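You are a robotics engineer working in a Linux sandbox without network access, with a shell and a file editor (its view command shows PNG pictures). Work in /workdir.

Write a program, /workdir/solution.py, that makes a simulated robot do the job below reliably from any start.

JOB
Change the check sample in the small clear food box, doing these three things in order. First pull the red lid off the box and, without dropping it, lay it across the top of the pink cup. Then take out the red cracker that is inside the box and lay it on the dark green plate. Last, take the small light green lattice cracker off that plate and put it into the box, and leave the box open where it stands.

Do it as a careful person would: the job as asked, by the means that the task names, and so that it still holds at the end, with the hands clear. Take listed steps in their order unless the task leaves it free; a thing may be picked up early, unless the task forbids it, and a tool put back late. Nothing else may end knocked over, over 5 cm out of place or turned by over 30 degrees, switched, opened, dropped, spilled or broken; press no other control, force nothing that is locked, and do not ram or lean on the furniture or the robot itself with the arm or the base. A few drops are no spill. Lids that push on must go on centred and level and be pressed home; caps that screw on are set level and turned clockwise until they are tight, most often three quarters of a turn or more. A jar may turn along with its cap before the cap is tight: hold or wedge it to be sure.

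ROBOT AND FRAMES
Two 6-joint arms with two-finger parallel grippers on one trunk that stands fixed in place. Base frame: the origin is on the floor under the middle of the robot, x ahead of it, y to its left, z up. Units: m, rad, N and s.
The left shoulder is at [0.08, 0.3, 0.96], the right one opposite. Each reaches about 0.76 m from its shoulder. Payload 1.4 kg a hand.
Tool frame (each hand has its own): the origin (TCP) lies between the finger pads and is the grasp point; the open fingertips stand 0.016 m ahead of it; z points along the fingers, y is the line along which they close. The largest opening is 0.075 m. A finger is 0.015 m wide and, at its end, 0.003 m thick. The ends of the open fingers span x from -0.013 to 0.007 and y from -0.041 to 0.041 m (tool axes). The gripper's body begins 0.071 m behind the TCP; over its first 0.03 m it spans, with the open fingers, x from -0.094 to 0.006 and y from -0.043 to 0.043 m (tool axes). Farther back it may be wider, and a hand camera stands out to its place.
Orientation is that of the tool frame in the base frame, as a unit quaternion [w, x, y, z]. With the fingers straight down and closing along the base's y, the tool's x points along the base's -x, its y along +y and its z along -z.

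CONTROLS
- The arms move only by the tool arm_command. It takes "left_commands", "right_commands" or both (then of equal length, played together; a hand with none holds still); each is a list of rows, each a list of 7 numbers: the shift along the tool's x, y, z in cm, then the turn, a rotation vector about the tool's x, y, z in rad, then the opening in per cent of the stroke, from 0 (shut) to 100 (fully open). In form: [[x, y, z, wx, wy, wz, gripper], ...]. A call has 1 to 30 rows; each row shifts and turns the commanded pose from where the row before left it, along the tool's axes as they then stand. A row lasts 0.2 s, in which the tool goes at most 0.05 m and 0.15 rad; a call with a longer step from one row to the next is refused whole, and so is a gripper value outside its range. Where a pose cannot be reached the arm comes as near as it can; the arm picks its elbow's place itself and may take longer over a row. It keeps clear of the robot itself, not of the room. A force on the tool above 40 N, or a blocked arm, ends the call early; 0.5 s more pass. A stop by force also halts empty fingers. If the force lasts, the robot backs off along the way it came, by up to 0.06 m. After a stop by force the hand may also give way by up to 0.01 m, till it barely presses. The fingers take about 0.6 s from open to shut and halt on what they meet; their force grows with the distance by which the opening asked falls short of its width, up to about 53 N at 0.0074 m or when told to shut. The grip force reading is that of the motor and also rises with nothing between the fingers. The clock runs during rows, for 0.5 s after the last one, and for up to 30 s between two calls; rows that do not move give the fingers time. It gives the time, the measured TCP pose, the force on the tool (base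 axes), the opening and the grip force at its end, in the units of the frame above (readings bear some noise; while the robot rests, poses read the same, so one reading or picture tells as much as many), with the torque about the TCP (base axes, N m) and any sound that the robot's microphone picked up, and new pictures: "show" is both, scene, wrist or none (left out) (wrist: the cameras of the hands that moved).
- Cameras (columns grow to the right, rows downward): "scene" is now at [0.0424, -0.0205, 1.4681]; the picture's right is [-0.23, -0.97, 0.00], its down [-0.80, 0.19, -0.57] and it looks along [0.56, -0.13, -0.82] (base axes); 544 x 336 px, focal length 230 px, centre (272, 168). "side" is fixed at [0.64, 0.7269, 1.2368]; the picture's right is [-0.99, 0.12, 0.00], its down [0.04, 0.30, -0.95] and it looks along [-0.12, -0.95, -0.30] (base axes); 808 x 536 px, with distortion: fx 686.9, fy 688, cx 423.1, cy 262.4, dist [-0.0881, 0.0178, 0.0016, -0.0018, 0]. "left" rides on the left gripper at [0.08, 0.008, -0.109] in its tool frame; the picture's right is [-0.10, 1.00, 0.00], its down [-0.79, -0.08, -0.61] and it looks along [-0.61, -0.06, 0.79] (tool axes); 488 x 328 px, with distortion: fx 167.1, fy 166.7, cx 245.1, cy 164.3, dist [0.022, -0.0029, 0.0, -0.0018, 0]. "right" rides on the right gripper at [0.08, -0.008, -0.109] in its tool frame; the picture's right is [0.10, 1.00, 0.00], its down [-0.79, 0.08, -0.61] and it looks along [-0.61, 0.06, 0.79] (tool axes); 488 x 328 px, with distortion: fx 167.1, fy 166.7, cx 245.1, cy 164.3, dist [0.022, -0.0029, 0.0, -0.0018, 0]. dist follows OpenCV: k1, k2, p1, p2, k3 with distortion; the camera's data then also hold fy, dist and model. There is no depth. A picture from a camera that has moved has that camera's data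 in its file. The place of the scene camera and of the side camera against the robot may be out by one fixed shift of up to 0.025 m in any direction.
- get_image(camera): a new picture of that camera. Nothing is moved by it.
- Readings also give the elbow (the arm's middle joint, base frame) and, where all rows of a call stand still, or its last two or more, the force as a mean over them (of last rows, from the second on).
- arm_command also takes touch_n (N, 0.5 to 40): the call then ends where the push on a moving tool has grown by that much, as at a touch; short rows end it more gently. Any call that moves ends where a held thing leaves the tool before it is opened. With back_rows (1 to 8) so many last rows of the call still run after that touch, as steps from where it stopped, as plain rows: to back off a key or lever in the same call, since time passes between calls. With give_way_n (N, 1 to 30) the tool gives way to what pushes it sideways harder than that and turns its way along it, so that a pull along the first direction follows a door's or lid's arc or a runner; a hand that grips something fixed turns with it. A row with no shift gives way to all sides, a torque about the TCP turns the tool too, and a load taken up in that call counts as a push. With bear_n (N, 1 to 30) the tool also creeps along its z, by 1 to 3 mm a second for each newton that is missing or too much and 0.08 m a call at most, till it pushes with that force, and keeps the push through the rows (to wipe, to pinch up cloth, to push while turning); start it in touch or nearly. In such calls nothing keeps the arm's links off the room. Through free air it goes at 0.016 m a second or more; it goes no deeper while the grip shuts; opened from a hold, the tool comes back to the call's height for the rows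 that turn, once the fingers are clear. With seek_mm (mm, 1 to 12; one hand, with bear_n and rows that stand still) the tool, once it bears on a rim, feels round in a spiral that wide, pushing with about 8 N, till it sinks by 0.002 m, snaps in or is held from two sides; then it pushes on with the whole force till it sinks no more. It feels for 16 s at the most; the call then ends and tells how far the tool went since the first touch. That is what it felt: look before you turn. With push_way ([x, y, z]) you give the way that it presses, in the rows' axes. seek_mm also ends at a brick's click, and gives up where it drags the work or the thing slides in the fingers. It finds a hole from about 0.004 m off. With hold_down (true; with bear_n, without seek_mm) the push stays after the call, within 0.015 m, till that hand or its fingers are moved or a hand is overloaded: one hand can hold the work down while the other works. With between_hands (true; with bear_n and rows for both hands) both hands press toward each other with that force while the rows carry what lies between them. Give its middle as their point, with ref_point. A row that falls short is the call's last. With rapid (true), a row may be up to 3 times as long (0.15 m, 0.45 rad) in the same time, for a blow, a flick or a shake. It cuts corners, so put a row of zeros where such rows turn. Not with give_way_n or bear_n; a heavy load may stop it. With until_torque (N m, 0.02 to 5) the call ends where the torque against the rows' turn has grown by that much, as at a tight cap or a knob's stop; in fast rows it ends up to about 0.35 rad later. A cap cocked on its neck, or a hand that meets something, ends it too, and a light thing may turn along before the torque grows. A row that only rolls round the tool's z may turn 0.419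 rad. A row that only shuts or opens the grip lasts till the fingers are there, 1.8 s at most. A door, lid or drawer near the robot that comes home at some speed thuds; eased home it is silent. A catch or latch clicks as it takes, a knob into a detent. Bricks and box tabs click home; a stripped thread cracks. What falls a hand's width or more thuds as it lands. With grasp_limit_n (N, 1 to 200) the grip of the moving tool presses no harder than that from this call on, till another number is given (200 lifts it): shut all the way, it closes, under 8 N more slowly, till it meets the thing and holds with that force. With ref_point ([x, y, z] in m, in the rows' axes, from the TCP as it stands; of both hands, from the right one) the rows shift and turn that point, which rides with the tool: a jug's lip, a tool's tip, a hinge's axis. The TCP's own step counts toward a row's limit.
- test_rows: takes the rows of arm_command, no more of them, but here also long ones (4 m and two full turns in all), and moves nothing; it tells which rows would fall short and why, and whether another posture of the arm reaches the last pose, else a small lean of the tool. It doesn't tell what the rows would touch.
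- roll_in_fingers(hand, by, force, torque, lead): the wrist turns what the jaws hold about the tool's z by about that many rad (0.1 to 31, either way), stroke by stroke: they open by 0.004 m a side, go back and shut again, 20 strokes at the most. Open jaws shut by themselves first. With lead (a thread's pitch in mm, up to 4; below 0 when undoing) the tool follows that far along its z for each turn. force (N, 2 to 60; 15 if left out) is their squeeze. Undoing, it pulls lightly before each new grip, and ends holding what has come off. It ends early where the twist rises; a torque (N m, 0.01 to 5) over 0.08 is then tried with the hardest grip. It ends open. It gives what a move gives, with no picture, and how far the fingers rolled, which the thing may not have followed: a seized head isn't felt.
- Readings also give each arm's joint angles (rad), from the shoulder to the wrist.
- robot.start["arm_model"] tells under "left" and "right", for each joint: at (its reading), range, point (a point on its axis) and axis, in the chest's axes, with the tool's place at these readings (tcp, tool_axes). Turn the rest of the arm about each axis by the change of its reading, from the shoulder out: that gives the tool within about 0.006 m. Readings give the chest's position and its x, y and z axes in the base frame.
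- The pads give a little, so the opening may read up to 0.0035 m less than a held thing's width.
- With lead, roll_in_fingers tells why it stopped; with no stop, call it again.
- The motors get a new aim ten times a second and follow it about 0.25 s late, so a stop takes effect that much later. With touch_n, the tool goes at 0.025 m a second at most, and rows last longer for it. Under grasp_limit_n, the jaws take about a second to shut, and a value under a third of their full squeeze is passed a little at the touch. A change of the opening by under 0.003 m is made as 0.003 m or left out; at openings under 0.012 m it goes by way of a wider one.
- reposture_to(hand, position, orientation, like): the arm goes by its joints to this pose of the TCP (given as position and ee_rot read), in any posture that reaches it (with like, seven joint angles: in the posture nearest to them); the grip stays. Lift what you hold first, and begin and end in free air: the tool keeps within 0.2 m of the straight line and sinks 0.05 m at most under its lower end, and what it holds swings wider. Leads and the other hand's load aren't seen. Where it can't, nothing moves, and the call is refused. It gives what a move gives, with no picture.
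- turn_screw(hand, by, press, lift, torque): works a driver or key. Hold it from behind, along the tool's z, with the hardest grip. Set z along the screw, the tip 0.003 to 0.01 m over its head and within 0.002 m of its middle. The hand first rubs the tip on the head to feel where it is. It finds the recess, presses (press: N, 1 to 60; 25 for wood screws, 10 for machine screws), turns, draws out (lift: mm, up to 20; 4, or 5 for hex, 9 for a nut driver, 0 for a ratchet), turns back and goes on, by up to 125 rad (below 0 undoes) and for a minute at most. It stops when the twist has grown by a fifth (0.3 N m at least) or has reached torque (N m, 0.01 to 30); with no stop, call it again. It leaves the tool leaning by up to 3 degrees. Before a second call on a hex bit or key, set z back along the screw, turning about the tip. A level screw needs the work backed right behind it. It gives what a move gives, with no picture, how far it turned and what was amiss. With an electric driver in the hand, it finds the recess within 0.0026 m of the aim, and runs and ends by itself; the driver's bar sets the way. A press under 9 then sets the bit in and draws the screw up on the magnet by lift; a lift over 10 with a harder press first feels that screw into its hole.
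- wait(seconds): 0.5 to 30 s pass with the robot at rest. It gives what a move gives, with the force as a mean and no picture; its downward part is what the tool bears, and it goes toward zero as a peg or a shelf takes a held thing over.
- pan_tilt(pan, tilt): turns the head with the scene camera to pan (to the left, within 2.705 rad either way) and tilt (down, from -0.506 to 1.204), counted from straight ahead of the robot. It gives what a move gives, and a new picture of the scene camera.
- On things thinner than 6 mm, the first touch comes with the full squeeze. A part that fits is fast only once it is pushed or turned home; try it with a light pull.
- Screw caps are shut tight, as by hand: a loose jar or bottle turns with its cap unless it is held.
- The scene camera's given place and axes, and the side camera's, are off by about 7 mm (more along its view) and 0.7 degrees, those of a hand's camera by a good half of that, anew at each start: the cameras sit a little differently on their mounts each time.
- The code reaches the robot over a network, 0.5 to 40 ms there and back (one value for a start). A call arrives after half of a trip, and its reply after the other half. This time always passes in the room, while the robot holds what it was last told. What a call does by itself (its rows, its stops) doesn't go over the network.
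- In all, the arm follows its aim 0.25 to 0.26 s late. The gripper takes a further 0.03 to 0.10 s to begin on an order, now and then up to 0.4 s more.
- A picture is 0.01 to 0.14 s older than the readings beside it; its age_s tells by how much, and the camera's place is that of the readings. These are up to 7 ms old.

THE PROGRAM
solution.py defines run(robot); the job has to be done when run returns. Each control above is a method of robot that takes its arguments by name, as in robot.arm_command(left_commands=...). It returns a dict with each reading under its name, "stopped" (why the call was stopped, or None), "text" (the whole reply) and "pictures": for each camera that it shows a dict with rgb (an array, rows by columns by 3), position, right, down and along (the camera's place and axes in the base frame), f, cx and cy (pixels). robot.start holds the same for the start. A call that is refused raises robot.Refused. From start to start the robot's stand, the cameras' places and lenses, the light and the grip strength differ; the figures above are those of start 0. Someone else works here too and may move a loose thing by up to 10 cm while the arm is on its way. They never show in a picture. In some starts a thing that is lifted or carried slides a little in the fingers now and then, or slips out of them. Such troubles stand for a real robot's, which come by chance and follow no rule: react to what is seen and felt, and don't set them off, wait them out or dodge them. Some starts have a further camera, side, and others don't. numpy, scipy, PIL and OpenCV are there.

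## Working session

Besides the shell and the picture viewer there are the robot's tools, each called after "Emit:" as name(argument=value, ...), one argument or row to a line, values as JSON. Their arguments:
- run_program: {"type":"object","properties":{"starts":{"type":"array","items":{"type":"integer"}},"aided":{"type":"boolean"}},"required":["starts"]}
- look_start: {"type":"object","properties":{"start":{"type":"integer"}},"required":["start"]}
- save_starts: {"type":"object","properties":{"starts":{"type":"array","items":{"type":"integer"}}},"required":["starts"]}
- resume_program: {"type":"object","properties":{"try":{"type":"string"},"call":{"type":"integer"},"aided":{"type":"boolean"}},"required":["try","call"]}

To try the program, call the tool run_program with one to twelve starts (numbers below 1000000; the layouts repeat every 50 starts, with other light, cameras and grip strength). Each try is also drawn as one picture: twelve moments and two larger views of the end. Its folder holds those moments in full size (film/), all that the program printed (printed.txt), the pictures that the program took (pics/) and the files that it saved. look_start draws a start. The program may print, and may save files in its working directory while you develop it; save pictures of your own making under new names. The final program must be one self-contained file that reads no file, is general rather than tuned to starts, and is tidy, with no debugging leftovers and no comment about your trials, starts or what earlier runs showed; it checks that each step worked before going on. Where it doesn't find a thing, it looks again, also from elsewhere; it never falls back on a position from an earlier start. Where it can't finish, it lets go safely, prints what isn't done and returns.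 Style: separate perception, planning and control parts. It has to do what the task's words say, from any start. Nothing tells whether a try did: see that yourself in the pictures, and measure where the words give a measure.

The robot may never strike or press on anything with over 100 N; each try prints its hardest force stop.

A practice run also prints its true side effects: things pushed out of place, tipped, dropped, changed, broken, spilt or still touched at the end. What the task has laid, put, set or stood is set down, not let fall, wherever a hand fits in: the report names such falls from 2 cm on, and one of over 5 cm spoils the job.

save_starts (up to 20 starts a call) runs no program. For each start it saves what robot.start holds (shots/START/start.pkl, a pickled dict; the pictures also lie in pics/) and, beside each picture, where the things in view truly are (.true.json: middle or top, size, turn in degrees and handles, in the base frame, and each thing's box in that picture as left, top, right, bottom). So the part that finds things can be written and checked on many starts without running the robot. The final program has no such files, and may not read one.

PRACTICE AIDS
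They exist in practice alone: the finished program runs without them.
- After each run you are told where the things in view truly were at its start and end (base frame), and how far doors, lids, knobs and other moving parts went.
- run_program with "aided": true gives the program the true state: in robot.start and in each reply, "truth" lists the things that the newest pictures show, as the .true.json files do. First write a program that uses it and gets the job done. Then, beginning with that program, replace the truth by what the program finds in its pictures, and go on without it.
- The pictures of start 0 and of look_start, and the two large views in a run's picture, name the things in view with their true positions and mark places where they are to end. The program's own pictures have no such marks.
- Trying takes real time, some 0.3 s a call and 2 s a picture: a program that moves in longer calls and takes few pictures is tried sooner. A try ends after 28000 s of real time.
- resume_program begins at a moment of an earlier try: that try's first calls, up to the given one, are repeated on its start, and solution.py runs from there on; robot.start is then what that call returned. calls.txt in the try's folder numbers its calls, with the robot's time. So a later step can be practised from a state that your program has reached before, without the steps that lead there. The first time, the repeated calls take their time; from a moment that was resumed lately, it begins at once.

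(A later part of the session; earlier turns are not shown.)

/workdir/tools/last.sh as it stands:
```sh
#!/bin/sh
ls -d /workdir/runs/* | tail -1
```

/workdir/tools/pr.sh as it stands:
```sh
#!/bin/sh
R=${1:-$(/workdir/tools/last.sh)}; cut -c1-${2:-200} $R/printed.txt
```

```bash
cd /workdir && tools/pr.sh | head -62
```

```text
== find_things call 0 t 0.0
    lid*[500  30 859] y0 t0 food box*[500  30 830] y0 t0 red*[500  30 812] y-90 t0 green*[ 510 -180  814] y-90 t0 plastic cup*[660 -50 850] y-90 t0 side plate*[ 510 -180  810] y-90 t0
== take_up_box call 1 t 0.0
[5] look r err [ 19.5 -29.1 -10.7] [-1.7  2.8  0.5] seen clp lid [510.6  11.5 861.1] y0.5 t0.0 tip [-69.6  -1.2 120.2] lid*[500  30 859] y0 t0
[7] look l err [-8.9 -5.7  9.2] [ 2.3 -3.5  2. ] seen clp lid [498.9  29.  867.5] y0.5 t0.0 tip [-66.3 104.3 169.3] lid*[500  30 859] y0 t0
[8] settle l n1 miss [0.4 0.3 2.9] [ 0.  -0.6  0.1] q [-0.01, 0.93, 2.09, -1.41, 0.39, 1.59]
[9] look r err [  7.6 -11.6  -4.4] [-1.7  2.8  0.6] seen clp lid [498.7  29.  867.5] y0.5 t0.0 tip [-69.6  -1.1 120.1] lid*[500  30 859] y0 t0
      sight [ 9.4 -3.9  0.1] tip [-19.9  77.3  77.5]
[10] look l err [ 0.5 -9.6  5.2] [ 2.3 -3.5  2. ] seen clp lid [498.7  29.  867.5] y0.5 t0.0 tip [-19.9  77.4  73.5] lid*[500  30 859] y0 t0
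[11] look r err [  7.6 -11.7  -4.3] [-1.7  2.8  0.6] seen clp lid [498.8  29.  867.5] y0.6 t0.0 tip [-69.6  -1.1 120.2] lid*[500  30 859] y0 t0
      sight [2.4 1.1 0.5] tip [-17.5  78.5  73.9]
[12] settle l n1 miss [-0.2  0.5 -0.4] [ 0.1  0.5 -0.1] q [0.04, 0.97, 2.13, -1.46, 0.43, 1.59]
[13] look r err [  7.6 -11.8  -4.2] [-1.7  2.8  0.6] seen clp lid [498.8  28.9 867.5] y0.6 t0.0 tip [-69.6  -1.  120.3] lid*[500  30 859] y0 t0
      sight None tip [-30.2  61.6  59.1]
[14] look l err [ 3.  -8.4  5.4] [ 2.3 -3.5  2. ] seen clp lid [498.8  28.9 867.5] y0.6 t0.0 tip [-30.1  61.7  58.8] lid*[500  30 859] y0 t0
[15] look r err [  7.6 -11.9  -4.3] [-1.6  2.8  0.6] seen clp lid [498.8  28.8 867.5] y0.6 t0.0 tip [-69.7  -1.1 120.2] lid*[500  30 859] y0 t0
      sight None tip [-30.2  61.7  58.8]
[16] settle l n1 miss [-0.9 -1.   0.3] [ 0.   0.  -0.2] q [0.06, 0.97, 2.13, -1.47, 0.45, 1.59]
[17] settle l n1 miss [0.5 0.3 1.1] [-0.4 -0.3  0. ] q [0.09, 0.98, 2.12, -1.5, 0.48, 1.61]
[18] look r err [  7.7 -11.8  -3.9] [-1.6  2.9  0.6] seen clp lid [498.8  28.8 867.5] y0.7 t0.0 tip [-69.5  -0.9 120.5] lid*[500  30 859] y0 t0
[21] settle l n3 miss [-0.   1.1  0.9] [-0.  -0.2 -0.1] q [0.1, 0.97, 2.12, -1.48, 0.49, 1.6]
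[22] look r err [  7.6 -11.7  -4. ] [-1.7  2.8  0.6] seen clp lid [498.9  28.5 867.5] y1.0 t0.0 tip [-69.7  -0.1 120.5] lid*[500  29 859] y0 t0
[23] settle l n1 miss [0.8 1.2 0.1] [0.1 0.  0.1] q [0.11, 0.97, 2.12, -1.48, 0.51, 1.6]
[24] look r err [  7.5 -11.1  -4.2] [-1.8  2.8  0.6] seen clp lid [498.8  27.7 867.5] y1.5 t0.0 tip [-69.7   1.9 120.3] lid*[500  28 859] y1 t0
[25] jaws l 0.0156
[27] settle l n1 miss [-1.   0.1 -2.7] [0.2 1.  0.1] q [0.08, 0.98, 1.83, -1.21, 0.18, 1.62]
[28] look r err [  7.4 -11.4  -2.8] [-1.4  2.8  0.6] seen lp lid [495.8  23.2 900. ] y-15.3 t1.5 tip [-66.2 -14.   87.5] lid*[497  24 890] y-16 t2
    lid*[497  24 890] y-16 t2 food box*[497  23 861] y-16 t2 red*[496  23 843] y-106 t2 green*[ 510 -180  814] y-90 t0 plastic cup*[660 -50 850] y-90 t0 side plate*[ 510 -180  810] y-90 t0
== clasp_box call 29 t 30.8
[30] settle r n1 miss [-0.8 -0.8 -0.1] [-0.4 -0.1 -0.3] q [1.18, 0.74, 1.48, 0.78, 2.42, -1.74]
[31] look r err [  6.6 -12.2  -2.3] [-1.8  2.8  0.6] seen lp lid [495.9  23.7 899.8] y-15.4 t1.5 tip [-101.1   -2.9   54.7] lid*[497  24 890] y-16 t2
[33] settle r n2 miss [ 0.6 -0.4 -1.9] [-0.1  0.  -0.2] q [1.12, 0.84, 1.54, 0.54, 2.4, -1.83]
[34] look r err [  6.6 -12.2  -2.3] [-1.8  2.8  0.6] seen  lid [495.9  23.7 899.8] y-15.4 t1.5 tip [-71.3  -0.3   2.1] lid*[497  24 890] y-16 t1
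[36] settle r n2 miss [0.1 0.  0.4] [-0.3  0.3 -0.2] q [1.09, 0.84, 1.54, 0.52, 2.4, -1.87]
[37] look r err [ 5.5 -9.5 -2.5] [-1.7  3.3  0.9] seen l lid [496.   24.3 899.9] y-15.3 t1.5 tip [-59.9   2.1   3.9] lid*[497  24 890] y-16 t1
[38] settle r n1 miss [-0.1 -0.2  0.9] [ 0.   0.2 -0. ] q [1.04, 0.84, 1.55, 0.46, 2.4, -1.93]
[39] look r err [ 4.3 -9.2 -3. ] [-1.4  3.1  1. ] seen lp lid [496.7  24.6 898.9] y-15.1 t1.5 tip [-42.   -0.6   5.3] lid*[500  25 890] y-15 t1
[40] settle r n1 miss [-0.8  1.   0. ] [-0.1 -0.1  0.1] q [1.04, 0.84, 1.54, 0.46, 2.4, -1.94]
[41] look r err [ 4.4 -9.4 -3.3] [-1.4  3.2  1.1] seen lp lid [496.6  24.8 898.6] y-15.1 t1.4 tip [-40.7   0.5   4.1] lid*[500  26 890] y-15 t1
[42] jaws r 0.0732
[43] look r err [ 3.9 -9.8 -3.4] [-1.4  3.1  1. ] seen lp lid [496.9  25.  898.6] y-14.9 t1.4 tip [-40.8  -0.3   4. ] lid*[501  26 890] y-15 t1
    lid*[501  26 890] y-15 t1 food box*[500  26 861] y-15 t1 red*[500  25 843] y-105 t1 green*[ 510 -180  814] y-90 t0 plastic cup*[660 -50 850] y-90 t0 side plate*[ 510 -180  810] y-90 t0
== pull_lid call 44 t 40.7
[45] both l [488.2  91.  898. ] F[-0.7 -0.1 -4.7] w0.0156 lead[-0.01, -0.03, -0.02, -0.03, -0.01, 0.02] r [440.3  40.4 845.7] F[0.9 3.7 6.1] w0.0732 lead[-0.01, 0.04, 0.02, 0.07, -0.06, -0.01]
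[46] both l [488.4  91.3 898.5] F[-1.5 -0.5 -7.8] w0.0156 lead[-0.01, -0.04, -0.03, -0.04, -0.01, 0.03] r [439.3  40.2 844.4] F[ 0.7 -0.7  7.6] w0.0732 lead[-0.01, 0.05, 0.03, 0.09, -0.09, -0.01]
[47] both l [488.4  91.  899. ] F[ -2.7  -1.2 -10.3] w0.0156 lead[-0.01, -0.05, -0.03, -0.05, -0.0, 0.04] r [439.3  40.2 843.4] F[-0.7 -1.3 10.2] w0.0732 lead[-0.01, 0.07, 0.04, 0.11, -0.11, -0.01]
[48] both l [488.9  91.7 898.6] F[  2.4  -2.2 -14.7] w0.0156 lead[-0.01, -0.06, -0.03, -0.07, -0.0, 0.06] r [438.9  41.1 841.8] F[-0.6 -0.9 10.7] w0.0732 lead[-0.01, 0.08, 0.05, 0.14, -0.13, -0.01]
   ![49] heard: pop
[49] both l [488.8  92.2 900.1] F[ -5.4  -2.5 -11.5] w0.0156 lead[-0.01, -0.08, -0.04, -0.07, 0.0, 0.05] r [438.6  41.  839.2] F[ 1.3  2.6 12.4] w0.0732 lead[-0.01, 0.09, 0.06, 0.16, -0.15, -0.02]
[50] both l [487.1  90.4 897.2] F[-1.4 -1.3 -2.3] w0.0156 lead[0.0, -0.0, 0.0, 0.0, -0.01, 0.0] r [442.3  40.1 845.2] F[-0.8  0.7  0.3] w0.0732 lead[-0.0, -0.0, 0.0, 0.0, 0.01, -0.01]
    lid*[501  28 888] y-15 t1 food box*[502  27 857] y-15 t1 red*[503  26 839] y-105 t1 green*[ 510 -180  814] y-90 t0 plastic cup*[660 -50 850] y-90 t0 side plate*[ 510 -180  810] y-90 t0
== peel_lid call 51 t 50.2
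[52] both l [487.8  95.9 894.8] F[-0.8 -1.1 -2.3] w0.0155 lead[-0.01, -0.01, -0.01, -0.02, -0.01, 0.03] r [444.5  51.5 835.8] F[0.9 2.4 0. ] w0.0732 lead[-0.0, -0.01, 0.01, -0.02, -0.01, 0.01]
    lid*[532  43 918] y-14 t9 food box*[532  51 881] y-12 t18 red*[533  49 861] y-103 t18 green*[ 510 -180  814] y-90 t0 plastic cup*[660 -50 850] y-90 t0 side plate*[ 510 -180  810] y-90 t0
== set_box_back call 57 t 57.8
[62] settle r n5 miss [-0.5 -1.2 -2.1] [-0.6  0.2  0.3] q [1.04, 0.86, 1.58, 0.36, 2.4, -2.0]
[64] jaws r 0.075
    lid*[586  72 956] y-3 t6 food box*[451  40 850] y-15 t17 red*[453  20 829] y-104 t17 green*[ 510 -180  814] y-90 t0 plastic cup*[660 -50 850] y-90 t0 side plate*[ 510 -180  810] y-90 t0
== lay_lid call 67 t 70.8
[70] look r err [ 3.7 -7.1 -3.6] [-1.5  2.6  1.6] seen cp lid [528.3  46.3 938.4] y-21.8 t5.3 tip [ -34.1 -116.1   81.8] lid*[586  72 956] y-3 t6
[72] settle l n2 miss [-0.4 -1.2 -0.9] [ 0.1  0.2 -0.4] q [0.24, 1.05, 1.39, -0.8, 0.77, 1.59]
[73] look r err [ 3.5 -7.3 -4.2] [-1.6  2.5  1.3] seen lp lid [667.4 -44.1 926.4] y17.1 t8.7 tip [-204.8   61.9   86. ] lid*[586  72 956] y-3 t6
```

```bash
cd /workdir && ls && wc -l src/* && cat dev.sh && cat src/a_geometry.py
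```

```text
__pycache__
dev.sh
exp
mk.sh
pics
runs
shots
solution.py
src
start0
tools
view
  155 src/a_geometry.py
  293 src/b_perception.py
  105 src/c_planning.py
  131 src/d_control.py
  145 src/e_job.py
   72 src/z_dev.py
  901 total
#!/bin/sh
# dev.sh RESUME UNTIL PEEK
cd /workdir; cat src/[a-e]_*.py src/z_dev.py > solution.py
echo "RESUME=${1:-None}; UNTIL='${2:-}'; PEEK=${3:-1}" >> solution.py
python3 -m py_compile solution.py
"""Change the check sample in the clear food box.

The box is too light to stay down when its lid is pulled, and only its very bottom is narrow
enough for the jaws. So the left hand lifts it a little by the edge of the lid, the right hand
takes it by the bottom, and the two pull. The left hand lays the lid on the cup; the right hand
sets the box back and exchanges the crackers.

Parts: geometry, shapes, perception, planning, control, and the steps of the job.
Lengths are in metres; angles are in degrees unless they belong to joints or rotation vectors.
"""
import cv2
import numpy as np
from scipy.ndimage import map_coordinates
from scipy.optimize import least_squares
from scipy.spatial.transform import Rotation


class Trouble(Exception):
    """A step of the job could not be done."""


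# ------------------------------------------------------------------------------------ geometry

X, Y, UP = np.eye(3)


def rotation(vector):
    return Rotation.from_rotvec(vector).as_matrix()


def rotation_vector(matrix):
    return Rotation.from_matrix(matrix).as_rotvec()


def about(axis, degrees):
    return rotation(np.asarray(axis) * np.radians(degrees))


def length(vector):
    return float(np.linalg.norm(vector))


class Pose:
    """A place p and axes R. pose @ other chains poses or carries points out of the pose's frame."""

    def __init__(self, p=(0, 0, 0), R=np.eye(3)):
        self.p, self.R = np.array(p, float), np.array(R, float)

    def __matmul__(self, other):
        if isinstance(other, Pose):
            return Pose(self @ other.p, self.R @ other.R)
        return np.asarray(other, float) @ self.R.T + self.p

    def inverse(self):
        return Pose(-self.R.T @ self.p, self.R.T)

    def shifted(self, shift):
        return Pose(self.p + shift, self.R)

    def turned(self, turn, pivot=None):
        pivot = self.p if pivot is None else pivot
        return Pose(pivot + turn @ (self.p - pivot), turn @ self.R)

    def nudged(self, step, pivot=None):
        """Turned by the rotation vector step[3:] about the pivot, then shifted by step[:3]."""
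        return self.turned(rotation(step[3:]), pivot).shifted(step[:3])

    def step_to(self, other):
        return np.r_[other.p - self.p, rotation_vector(other.R @ self.R.T)]

    @property
    def yaw(self):
        return float(np.degrees(np.arctan2(self.R[1, 0], self.R[0, 0])))

    @property
    def lean(self):
        return float(np.degrees(np.arccos(min(1.0, self.R[2, 2]))))


def upright(place, yaw=0.0):
    return Pose(place, about(UP, yaw))


def tool_axes(heading, dip, roll=0.0):
    """Fingers toward the heading and dipped below level; at roll 0 the camera is underneath."""
    level = np.array([-UP, Y, X]).T
    return about(UP, heading) @ about(Y, dip) @ about(X, roll) @ level


# -------------------------------------------------------------------------------------- shapes

LID_HALF_WIDTH = 0.049
LID_MIDDLE = 0.0595        # height of the lid's rim over the bottom of the shut box
PLATE_RADIUS = 0.1
CUP_RADIUS, CUP_HEIGHT = 0.0363, 0.1
STROKE = 0.075
FINGERTIP = np.array([0.0065, 0, 0.016])   # between the fingers' ends, on the camera's side


def ring(radius, z, count=32):
    angle = np.arange(count) * 2 * np.pi / count
    return np.c_[radius * np.cos(angle), radius * np.sin(angle), np.full(count, z)]


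def rounded(half_length, half_width, radius, z):
    points = []
    for quarter, (sx, sy) in enumerate([(1, 1), (-1, 1), (-1, -1), (1, -1)]):
        for angle in (quarter + np.arange(4) / 3) * np.pi / 2:
            points.append([sx * (half_length - radius) + radius * np.cos(angle),
                           sy * (half_width - radius) + radius * np.sin(angle), z])
    return np.array(points)


def block(xs, ys, zs):
    return np.array([[x, y, z] for x in xs for y in ys for z in zs])


class Thing:
    """A coloured solid made of convex parts. Its covers hide its outline but add none."""

    def __init__(self, name, colour, parts, covers=(), round_=True):
        self.name, self.colour, self.round = name, colour, round_
        self.parts, self.covers = parts, list(covers)
        self.pose = None


def make_lid():
    """The lid, with its origin where the middle of the shut box's bottom is."""
    body = np.vstack([rounded(0.0825, 0.0485, 0.025, 0.0515), rounded(0.0825, 0.0485, 0.025, 0.0665),
                      rounded(0.0815, 0.0475, 0.024, 0.0675)])
    flaps = [block((side * 0.082, side * 0.0845), (-0.027, 0.027), (0.0415, 0.0645))
             for side in (1, -1)]
    return Thing("red lid", "red", [body] + flaps, round_=False)


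def make_cup():
    return Thing("pink cup", "pink", [np.vstack([ring(CUP_RADIUS, CUP_HEIGHT), ring(0.028, 0.002)])])


def make_plate():
    return Thing("green plate", "green", [np.vstack([ring(PLATE_RADIUS, 0.02, 48), ring(0.05, 0)])])


FINGER_CUTS = [(0.0140, -0.006, 0.0015), (0.0110, -0.008, 0.0025), (-0.013, -0.027, 0.0058),
               (-0.060, -0.080, 0.028)]    # z along the finger, x of its sloped edge, thickness


def make_fingers(opening):
    def piece(cuts, side):
        return np.vstack([block((FINGERTIP[0], x), (side * opening / 2, side * (opening / 2 + t)), (z,))
                          for z, x, t in cuts])
    return Thing("fingers", "black", [piece(FINGER_CUTS[:3], side) for side in (-1, 1)],
                 covers=[piece(FINGER_CUTS[2:], side) for side in (-1, 1)])
```

```bash
cd /workdir && cat src/b_perception.py
```

```text
# ---------------------------------------------------------------------------------- perception

def leeway(xy=0.0, z=0.0, lean=0.0, yaw=0.0):
    """How far a pose is expected to be off, as spreads of its six parts."""
    return np.r_[xy, xy, z, np.radians([lean, lean, yaw])]


FIXED = leeway()


class View:
    """A picture, the pose of its camera, and for each colour how much a pixel speaks for it."""

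    def __init__(self, picture):
        u, _, v = np.linalg.svd(np.c_[picture["right"], picture["down"], picture["along"]])
        self.pose = Pose(picture["position"], u @ v)
        self.focal = np.array([picture["f"], picture.get("fy", picture["f"])])
        self.centre = np.array([picture["cx"], picture["cy"]]) - 0.5
        self.distortion = np.array(picture.get("dist", np.zeros(5)), float)
        self.rgb = picture["rgb"].astype(np.float32)
        self.smooth = cv2.GaussianBlur(self.rgb, (0, 0), 0.7) + 4
        warm = np.log(self.smooth[..., 0] / self.smooth[..., 1])
        blue = np.log(self.smooth[..., 2] / self.smooth[..., 1])
        value = self.smooth.max(2)
        tint = warm + 0.8 * blue     # alike for wood, walls and greys, whatever the light
        plain = (abs(tint) < 0.3) & (value > 40) & (value < 240)
        self.tint = tint - (np.median(tint[plain]) if plain.any() else 0)
        depth = warm - 1.8 * blue
        self.evidence = {"red": (self.tint > 0.5) & (depth > 0.85),
                         "pink": (self.tint > 0.28) & (depth < 0.8),
                         "green": self.tint < -0.55,
                         "black": -1.8 * np.log(value)}
        self.evidence = {k: v.astype(np.float32) for k, v in self.evidence.items()}

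    def project(self, points):
        """Pixels of points that are given in the camera's frame."""
        depth = np.maximum(points[..., 2], 1e-3)
        x, y = points[..., 0] / depth, points[..., 1] / depth
        k1, k2, p1, p2, _ = self.distortion
        r2 = np.minimum(x * x + y * y, 5)
        bend = 1 + k1 * r2 + k2 * r2 * r2
        return np.stack([x * bend + 2 * p1 * x * y + p2 * (r2 + 2 * x * x),
                         y * bend + 2 * p2 * x * y + p1 * (r2 + 2 * y * y)], -1) * self.focal + self.centre

    def on_level(self, pixels, height):
        """Where the rays through the pixels meet a level plane."""
        flat = (np.asarray(pixels, float).reshape(-1, 1, 2) - self.centre) / self.focal
        flat = cv2.undistortPoints(flat, np.eye(3), self.distortion)[:, 0]
        rays = np.c_[flat, np.ones(len(flat))] @ self.pose.R.T
        return self.pose.p + rays * ((height - self.pose.p[2]) / np.minimum(rays[:, 2:], -1e-3))

    def shows(self, pixels):
        return np.all((pixels > 1) & (pixels < np.array(self.rgb.shape[1::-1]) - 2), -1)

    def blobs(self, mask, least):
        """The pixels of each connected patch of a mask, largest first."""
        count, labels, stats, _ = cv2.connectedComponentsWithStats(mask.astype(np.uint8))
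        order = sorted(range(1, count), key=lambda k: -stats[k, cv2.CC_STAT_AREA])
        return [np.argwhere(labels == k)[:, ::-1] for k in order if stats[k, cv2.CC_STAT_AREA] >= least]


def sample(image, pixels):
    return map_coordinates(image, [pixels[..., 1], pixels[..., 0]], order=1, mode="nearest")


def outline(view, camera, thing, pose, spacing=2.5):
    """Points of a thing (in its own frame) on its silhouette, their pixels and outward normals."""
    seen_from = camera.inverse() @ pose
    solids = thing.parts + thing.covers
    flat = lambda points: 100 * points[:, :2] / np.maximum(points[:, 2:], 1e-3)
    corners = [flat(seen_from @ solid).astype(np.float32) for solid in solids]
    hulls = [cv2.convexHull(c, returnPoints=False).ravel() for c in corners]
    points, ways = [np.zeros((0, 3))], [np.zeros((0, 3))]
    for k, part in enumerate(thing.parts):
        loop = part[np.r_[hulls[k], hulls[k][0]]]
        if (seen_from @ loop)[:, 2].min() < 0.015:
            continue
        run = np.r_[0, np.cumsum(np.linalg.norm(np.diff(view.project(seen_from @ loop), axis=0), axis=1))]
        at = np.arange(0.5, run[-1], max(spacing, run[-1] / 200))
        edge = np.searchsorted(run, at) - 1
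        way = loop[edge + 1] - loop[edge]
        here = loop[edge] + way * ((at - run[edge]) / np.diff(run)[edge])[:, None]
        bare = [all(cv2.pointPolygonTest(corners[m][hulls[m]], tuple(spot), True) < -0.5
                    for m in range(len(solids)) if m != k) for spot in flat(seen_from @ here).tolist()]
        points.append(here[bare])
        ways.append(way[bare])
    points, ways = np.vstack(points), np.vstack(ways)
    pixels = view.project(seen_from @ points)
    along = view.project(seen_from @ (points + 1e-3 * ways)) - pixels
    along /= np.linalg.norm(along, axis=1, keepdims=True) + 1e-12
    return points, pixels, np.c_[along[:, 1], -along[:, 0]]


def find_edges(view, colour, pixels, normals, reach):
    """How far along each normal the colour ends; NaN where it doesn't, or where a hand hides it."""
    offsets = np.arange(-reach - 3, reach + 3.1, 0.5)
    lines = pixels[:, None] + offsets[:, None] * normals[:, None]
    evidence, shown = sample(view.evidence[colour], lines), view.shows(lines)
    fall = np.zeros_like(evidence)
    for k in (1, 2, 3):
        fall[:, 6:-6] += (evidence[:, 6 - k:-6 - k] - evidence[:, 6 + k:k - 6]) / 3
    edge = (fall > 0.55) & (fall >= np.roll(fall, 1, 1)) & (fall >= np.roll(fall, -1, 1))
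    edge &= np.roll(shown, 5, 1) & np.roll(shown, -5, 1)
    nearest = np.clip(np.where(edge, abs(offsets), np.inf).argmin(1), 6, len(offsets) - 7)
    across = lines[np.arange(len(lines))[:, None], nearest[:, None] + np.arange(-5, 6)]
    rgb = np.stack([sample(view.rgb[..., k], across) for k in range(3)], -1)
    inside, outside = rgb[:, :2].mean(1), rgb[:, -2:].mean(1)
    contrast = inside - outside
    share = np.einsum("nsc,nc->ns", rgb - outside[:, None], contrast) / ((contrast ** 2).sum(1)[:, None] + 1e-6)
    found = edge.any(1)
    if colour != "black":
        found &= (outside.max(1) > 62) | (np.ptp(outside, axis=1) > 22)
    return np.where(found, offsets[nearest] - 2.75 + 0.5 * np.clip(share, 0, 1).sum(1), np.nan)


def search(view, thing, pose, radius, step, yaws=(0,), axes=(X, Y)):
    """The pose on a grid round the given one at which the outline parts the colour best.

    Returns it with the share of the outline that does.
    """
    ticks = np.arange(-round(radius / step), round(radius / step) + 1) * step
    shifts = np.array([a * axes[0] + b * axes[1] for a in ticks for b in ticks])
    best = (pose, 0.0)
    for yaw in yaws:
        turned = pose.turned(about(UP, yaw))
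        points, _, normals = outline(view, view.pose, thing, turned)
        if len(points) < 8:
            continue
        every = max(1, len(points) // 60)
        points, normals = points[::every], normals[::every]
        seen = view.pose.inverse() @ (turned @ points + shifts[:, None])
        pixels = view.project(seen)
        margin = (1.5 + 0.7 * step * view.focal[0] / np.maximum(seen[..., 2:], 0.03)) * normals
        evidence = view.evidence[thing.colour]
        fall = sample(evidence, pixels - margin) - sample(evidence, pixels + margin)
        score = (np.clip(fall, 0, 1) * view.shows(pixels)).mean(1)
        rank = score - 0.02 * np.linalg.norm(shifts, axis=1) / radius - 1e-4 * abs(yaw)
        if rank.max() > best[1]:
            best = (turned.shifted(shifts[rank.argmax()]), float(rank.max()))
    return best


class Guess:
    """A thing in a fit: its expected pose, its leeway, and afterwards how well it was seen."""

    def __init__(self, thing, leeway_, start=None):
        self.thing, self.leeway = thing, leeway_
        self.expected = thing.pose
        self.pose = thing.pose if start is None else start
        self.support = 0.0


def fit(view, guesses, camera_leeway=FIXED, pivot=None, reaches=(12, 6, 3, 2)):
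    """Moves the camera and the things till their outlines lie on the picture's edges.

    Returns the camera's correction, as a step about the pivot.
    """
    spread = np.concatenate([camera_leeway] + [g.leeway for g in guesses])
    free = np.flatnonzero(spread)
    steps = np.concatenate([np.zeros(6)] + [g.expected.step_to(g.pose) for g in guesses])

    def poses(steps):
        return view.pose.nudged(steps[:6], pivot), [g.expected.nudged(s) for g, s in
                                                    zip(guesses, steps[6:].reshape(-1, 6))]

    def misfits(steps):
        camera, placed = poses(steps)
        return [((view.project(camera.inverse() @ pose @ points) - pixels) * normals).sum(1)
                for pose, (points, pixels, normals, _) in zip(placed, marks)]

    for reach in reaches:
        camera, placed = poses(steps)
        marks = []
        for guess, pose in zip(guesses, placed):
            points, pixels, normals = outline(view, camera, guess.thing, pose)
            offsets = find_edges(view, guess.thing.colour, pixels, normals, reach)
            found = np.isfinite(offsets)
            marks.append((points[found], (pixels + offsets[:, None] * normals)[found], normals[found],
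                          max(1, len(points))))
        for _ in range(4):
            misfit = np.concatenate(misfits(steps))
            slopes = np.stack([np.concatenate(misfits(steps + 1e-5 * unit)) - misfit
                               for unit in np.eye(len(steps))[free]], 1) / 1e-5
            weighted = slopes.T / (1 + (misfit / max(0.5, reach / 4)) ** 2)
            strain = np.where(free < 6, 0, steps[free] / spread[free])
            prior = 2 / spread[free] ** 2 / (1 + (strain / 2) ** 2)
            steps[free] -= np.linalg.solve(weighted @ slopes + np.diag(prior),
                                           weighted @ misfit + prior * steps[free])
    for guess, pose, misfit, mark in zip(guesses, poses(steps)[1], misfits(steps), marks):
        guess.pose, guess.support = pose, float((abs(misfit) < 1.2).sum() / mark[3])
    view.pose = view.pose.nudged(steps[:6], pivot)
    return steps[:6]


def find_own_fingers(view, opening):
    """For a view in tool axes: how far the fingers lie from their due place, and how well seen."""
    fingers = make_fingers(opening)
    fingers.pose = Pose()
    start, _ = search(view, fingers, fingers.pose, 0.012, 0.0015, axes=view.pose.R.T[:2])
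    guess = Guess(fingers, leeway(xy=0.006, z=0.006), start)
    fit(view, [guess], reaches=(4, 3, 2))
    return guess.pose.p, guess.support


def find_other_fingers(view, tool, opening, radius, lid):
    """The shift that puts the other hand's fingers where they are seen at the lid, or None."""
    fingers = make_fingers(opening)
    fingers.pose = tool
    start, _ = search(view, fingers, tool, radius, 0.0015)
    guess = Guess(fingers, leeway(xy=radius, z=0.002), start)
    fit(view, [guess], reaches=(4, 3, 2))
    return guess.pose.p - tool.p if guess.support > 0.5 else None


def survey(view, lid, cup, plate):
    """Finds the three things and the height of their table in a picture from the head."""
    patches = view.blobs(view.evidence["green"] > 0, 300)
    if not patches:
        return False
    below = view.pose.p[2] - 1
    rim = view.on_level(patches[0], below)[:, :2].astype(np.float32)
    table = view.pose.p[2] - PLATE_RADIUS / cv2.minEnclosingCircle(rim)[1] - 0.02
    guesses = []
    for thing in (plate, lid, cup):
        middle = thing.parts[0][:, 2].mean()
        best = (None, 0.0)
        for patch in view.blobs(view.evidence[thing.colour] > 0, 60)[:5]:
            place = view.on_level(patch.mean(0), table + middle)[0] - middle * UP
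            if guesses and length(place - guesses[0].pose.p) > 0.5:
                continue
            found = search(view, thing, upright(place), 0.03, 0.006, (0,) if thing.round else range(-90, 90, 10))
            best = max(best, found, key=lambda f: f[1])
        if best[1] < 0.5:
            return False
        thing.pose = best[0]
        guesses.append(Guess(thing, leeway(xy=0.05, yaw=0 if thing.round else 20)))
    rise = fit(view, guesses, leeway(z=0.05), reaches=(6, 3, 2))[:3]
    for guess in guesses:
        guess.thing.pose = guess.pose.shifted(-rise)
    return min(g.support for g in guesses) > 0.45


class Room:
    """What is known of the things on the table, kept up to date from the cameras."""

    def __init__(self):
        self.lid, self.cup, self.plate = make_lid(), make_cup(), make_plate()
        self.table = None
        self.lid_carried = False
        self.seen = set()

    def update(self, view, camera_leeway, pivot, lid_leeway=None):
        """Fits the camera and the things in view to one another; returns the camera's correction."""
        guesses = []
        for thing in (self.lid, self.plate, self.cup):
            spread = leeway(xy=0.004, yaw=0 if thing.round else 4)
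            if thing is self.lid and lid_leeway is not None:
                spread = lid_leeway
            yaws = (0,) if thing.round else (-8, 0, 8)
            start, score = search(view, thing, thing.pose, 0.032, 0.008, yaws)
            if score < 0.6 and not (thing is self.lid and self.lid_carried):
                yaws = (0,) if thing.round else range(-40, 41, 10)
                elsewhere, better = search(view, thing, thing.pose, 0.128, 0.008, yaws)
                if better > max(0.4, 1.3 * score):
                    start, score = elsewhere, better
                    spread = leeway(xy=0.1, yaw=0 if thing.round else 30)
            if score > 0.15:
                guesses.append(Guess(thing, spread, start))
        self.seen = set()
        if not guesses:
            return np.zeros(6)
        step = fit(view, guesses, camera_leeway, pivot)
        for guess in guesses:
            if guess.support > 0.25:
                guess.thing.pose = guess.pose
                self.seen.add(guess.thing)
        return step if self.seen else np.zeros(6)

    def take_bearings(self, view, camera_leeway, pivot, things, radius):
        """Fits the camera alone to things whose poses are known; returns its correction or None."""
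        first = things[0]
        shift = first.pose.p - search(view, first, first.pose, radius, radius / 6)[0].p if radius else np.zeros(3)
        view.pose = view.pose.shifted(shift)
        guesses = [Guess(thing, FIXED) for thing in things]
        step = fit(view, guesses, camera_leeway, pivot + shift, (16, 10, 6, 4, 3, 2))
        return step + np.r_[shift, 0, 0, 0] if guesses[0].support > 0.3 else None

    def shift_all(self, shift):
        for thing in (self.lid, self.cup, self.plate):
            thing.pose = thing.pose.shifted(shift)
        self.table = self.plate.pose.p[2]
```

```bash
cd /workdir && cat src/c_planning.py src/d_control.py
```

```text
# ------------------------------------------------------------------------------------ planning

JOINTS = [0, 1, 3, 4, 5, 6]                      # the readings that belong to real joints
STIFFNESS = np.array([80, 80, 80, 10, 10, 10])   # N m per rad
STICTION = np.array([4.5, 10, 6.5, 11, 9, 8]) * 1e-3   # rad that a joint trails its command


class Linkage:
    """The kinematics of one arm, as its motors read them."""

    def __init__(self, model, chest):
        self.chest = chest
        self.rest = np.array(model["at"])[JOINTS]
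        self.low, self.high = np.array(model["range"])[JOINTS].T
        self.points = np.array(model["point"])[JOINTS]
        axes = np.array(model["axis"])[JOINTS]
        self.axes = axes / np.linalg.norm(axes, axis=1, keepdims=True)
        self.tool = Pose(model["tcp"], Rotation.from_matrix(np.array(model["tool_axes"]).T).as_matrix())

    def chain(self, q):
        """The tool's pose and its Jacobian."""
        link, axes, points = self.chest, [], []
        for axis, point, turn in zip(self.axes, self.points, rotation(self.axes * (q - self.rest)[:, None])):
            axes.append(link.R @ axis)
            points.append(link @ point)
            link = link @ Pose(point - turn @ point, turn)
        tool = link @ self.tool
        return tool, np.vstack([np.cross(axes, tool.p - points).T, np.transpose(axes)])

    def pose(self, q):
        return self.chain(q)[0]

    def within(self, q, margin):
        return np.clip(q, self.low + margin, self.high - margin)

    def solve(self, goal, near, margin=0.03):
        """The joint angles that come nearest to the goal, and by how much they miss it."""
        weights = np.array([1, 1, 1, 0.08, 0.08, 0.08])
        result = least_squares(lambda q: weights * goal.step_to(self.pose(q)), self.within(near, margin + 1e-3),
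                               lambda q: weights[:, None] * self.chain(q)[1],
                               bounds=(self.low + margin, self.high - margin), max_nfev=40)
        return result.x, length(result.fun)

    def freedom(self, goal, near):
        """How far the joints stay from their ends at the goal; below zero if it is out of reach."""
        q, miss = self.solve(goal, near, 0.0)
        return min((q - self.low).min(), (self.high - q).min()) - 50 * miss

    def yielding(self, q, force, point):
        """How far the commanded angles must lead for the tool to exert a force at a point of it."""
        tool, jacobian = self.chain(q)
        return jacobian.T @ np.r_[force, np.cross(tool.R @ point, force)] / STIFFNESS


LEVEL_POSTURE = np.array([0, 1.1, 1.6, -1.2, 0.4, 1.5])       # left hand level, jaws one above the other
CAMERA_UP_POSTURE = np.array([1, 0.9, 1.5, 0.6, 2.4, -1.7])   # right hand rolled, its camera on top
HANDOVER_HEIGHT = 0.032
CLASP_DIP = 42
CLASP_SPOT = np.array([-0.040, 0, 0.004])    # fingertips on the box, just past its bevelled corners


def at_fingertips(place, axes):
    return Pose(np.asarray(place) - axes @ FINGERTIP, axes)


def pinch_pose(box, heading, gap=0.0, height=0.0):
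    """The left hand at the long edge of the lid, its fingertips a gap away from the box's wall."""
    return box @ at_fingertips([-0.03, 0.041 + gap, LID_MIDDLE + height], tool_axes(heading, 2, -90))


def clasp_pose(box, back=0.0, height=0.0, dip=CLASP_DIP):
    """The right hand at the near end of the box, with its jaws on either side of the bottom."""
    return box @ at_fingertips(CLASP_SPOT + [-back, 0, height], tool_axes(0, dip, 180))


def plan_clasp(right, home, height):
    """The pose of the box nearest to home, at that height, in which the right hand can hold it."""
    options = [(x, yaw) for x in (0, -0.02, -0.04, -0.07, -0.1) for yaw in range(0, -42, -2)]
    for x, yaw in sorted(options, key=lambda o: -300 * o[0] + abs(o[1])):
        box = upright(home.p + [x, 0, height], home.yaw + yaw)
        if right.freedom(clasp_pose(box), CAMERA_UP_POSTURE) > (0.1 if height else 0.04):
            return box
    raise Trouble("the right hand cannot reach the box")


def plan_pinch(left, box, handover):
    """The heading, against the box, that leaves the left arm most freedom now and at the handover."""
    def merit(heading):
        freedom = min(left.freedom(pinch_pose(pose, heading), LEVEL_POSTURE) for pose in (box, handover))
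        return min(freedom, 0.2) - 0.002 * abs(heading + 68)
    return max(range(-86, -57, 4), key=merit)


def lid_on_cup(cup, yaw, height=0.0):
    return upright(cup.p + (CUP_HEIGHT - 0.064 + height) * UP, yaw)


def plan_lid_yaw(left, grip, cup, box):
    """The turn of the lid on the cup that the left arm reaches best."""
    def merit(yaw):
        freedom = min(left.freedom(lid_on_cup(cup, yaw, h) @ grip, LEVEL_POSTURE) for h in (0, 0.03))
        return min(freedom, 0.15) - 0.001 * abs(yaw - 10)
    return max(range(-20, 61, 5), key=merit)


# ------------------------------------------------------------------------------------- control

class Arm:
    """One arm. Goals are given in the room's frame; what its camera sees corrects its readings."""

    def __init__(self, robot, side):
        self.robot, self.side = robot, side
        start = robot.start
        self.links = Linkage(start["arm_model"][side], Pose(start["chest position"], np.transpose(start["chest axes"])))
        self.shift, self.twist = np.zeros(3), np.eye(3)
        self.mount_shift, self.mount_support = np.zeros(3), 0.0
        self.last_look = None
        self.read(start)
        self.command = self.sensed
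        self.jaws = self.width
        self.view_of(start["pictures"][side])

    def read(self, reply):
        w, *xyz = reply[self.side + "_ee_rot"]
        self.sensed = Pose(reply[self.side + "_position"], Rotation.from_quat([*xyz, w]).as_matrix())
        self.q = np.array(reply[self.side + "_joint angles"])[JOINTS]
        self.width = reply[self.side + "_width"]
        self.force = np.array(reply[self.side + "_contact_force"])

    @property
    def pose(self):
        return Pose(self.sensed.p + self.shift, self.twist @ self.sensed.R)

    def as_read(self, goal):
        return Pose(goal.p - self.shift, self.twist.T @ goal.R)

    def correct(self, step):
        self.shift = self.shift + step[:3]
        self.twist = rotation(step[3:]) @ self.twist

    def freedom(self, goal, near):
        return self.links.freedom(self.as_read(goal), near)

    def view_of(self, picture):
        """A view from the hand's camera, whose place on the hand is checked against the fingers."""
        view = View(picture)
        mount = view.pose = self.sensed.inverse() @ view.pose
        if self.mount_support < 0.9 and self.width > STROKE - 0.0005:
            shift, support = find_own_fingers(view, self.width)
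            if support > self.mount_support:
                self.mount_shift, self.mount_support = -shift, support
        view.pose = self.pose @ mount.shifted(self.mount_shift)
        return view

    def view(self):
        return self.view_of(self.robot.get_image(camera=self.side)["pictures"][self.side])

    def doubt(self):
        """How far the hand may be from where it is thought to be; it grows as the joints turn."""
        share = 1.0 if self.last_look is None else min(1.0, 0.25 + length(self.q - self.last_look))
        return share * leeway(xy=0.012, z=0.012, lean=3, yaw=3)

    def aim(self):
        return self.links.solve(self.command, self.q, 0.0)[0]

    def aim_for(self, goal):
        """The commanded angles that bring the joints to the goal against their friction."""
        error = self.links.solve(self.as_read(goal), self.q)[0] - self.q
        lead, way = self.aim() - self.q, np.sign(error)
        pushing = error + way * np.clip(way * lead, 0.7 * STICTION, 0.03)
        return self.q + np.where(abs(error) > 0.2 * STICTION, pushing, 0.8 * lead)

    def rows_to(self, aim, count):
        """Rows that ease the command to the given angles."""
        start, rows = self.aim(), []
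        for share in (1 - np.cos(np.pi * np.arange(1, count + 1) / count)) / 2:
            pose = self.links.pose(start + share * (self.links.within(aim, 0.015) - start))
            step = self.command.inverse() @ pose
            rows.append([*map(float, 100 * step.p), *map(float, rotation_vector(step.R)), self.percent()])
            self.command = pose
        return rows

    def percent(self):
        return float(np.clip(100 * self.jaws / STROKE, 0, 100))

    def move(self, goal, speed=1.0):
        return drive({self: self.aim_for(goal)}, speed)

    def settle(self, goal, tolerance=0.0015, speed=1.0):
        """Moves to the goal and corrects till the readings agree with it."""
        reachable = self.links.pose(self.links.solve(self.as_read(goal), self.q)[0])
        for _ in range(7):
            miss = self.sensed.step_to(reachable)
            if length(miss[:3]) < tolerance and length(miss[3:]) < 0.02:
                break
            if self.move(goal, speed)["stopped"]:
                break

    def swing(self, goal, posture):
        """A long move through free air, into the posture nearest to the given one."""
        q, _ = self.links.solve(self.as_read(goal), posture, 0.05)
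        for _ in range(2):
            reply = drive({self: q})
            if not reply["stopped"]:
                return
        raise Trouble(f"the {self.side} arm is held up")

    def set_jaws(self, opening, force=200):
        self.jaws = opening
        rows = [[0, 0, 0, 0, 0, 0, self.percent()]] * 3
        self.read(self.robot.arm_command(**{self.side + "_commands": rows}, grasp_limit_n=force))


def drive(aims, speed=1.0):
    """Takes one or both arms together to the commanded angles given for each."""
    count = 3
    for arm, aim in aims.items():
        start = arm.aim()
        way = [arm.links.pose(start + share * (aim - start)) for share in np.linspace(0, 1, 5)]
        steps = np.array([a.step_to(b) for a, b in zip(way, way[1:])]) * 4
        rows = max(np.linalg.norm(steps[:, :3], axis=1).max() / 0.022, np.linalg.norm(steps[:, 3:], axis=1).max() / 0.085)
        count = max(count, int(np.ceil(rows / speed)))
    commands = {arm.side + "_commands": arm.rows_to(aim, count) for arm, aim in aims.items()}
    robot = next(iter(aims)).robot
    for first in range(0, count, 30):
        reply = robot.arm_command(**{name: rows[first:first + 30] for name, rows in commands.items()})
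        cut_short = [arm for arm in aims if reply["stopped"] or arm.side + " hand out of reach" in reply["text"]]
        for arm in aims:
            arm.read(reply)
            if arm in cut_short:
                arm.command = arm.sensed
        if cut_short:
            break
    return reply
```

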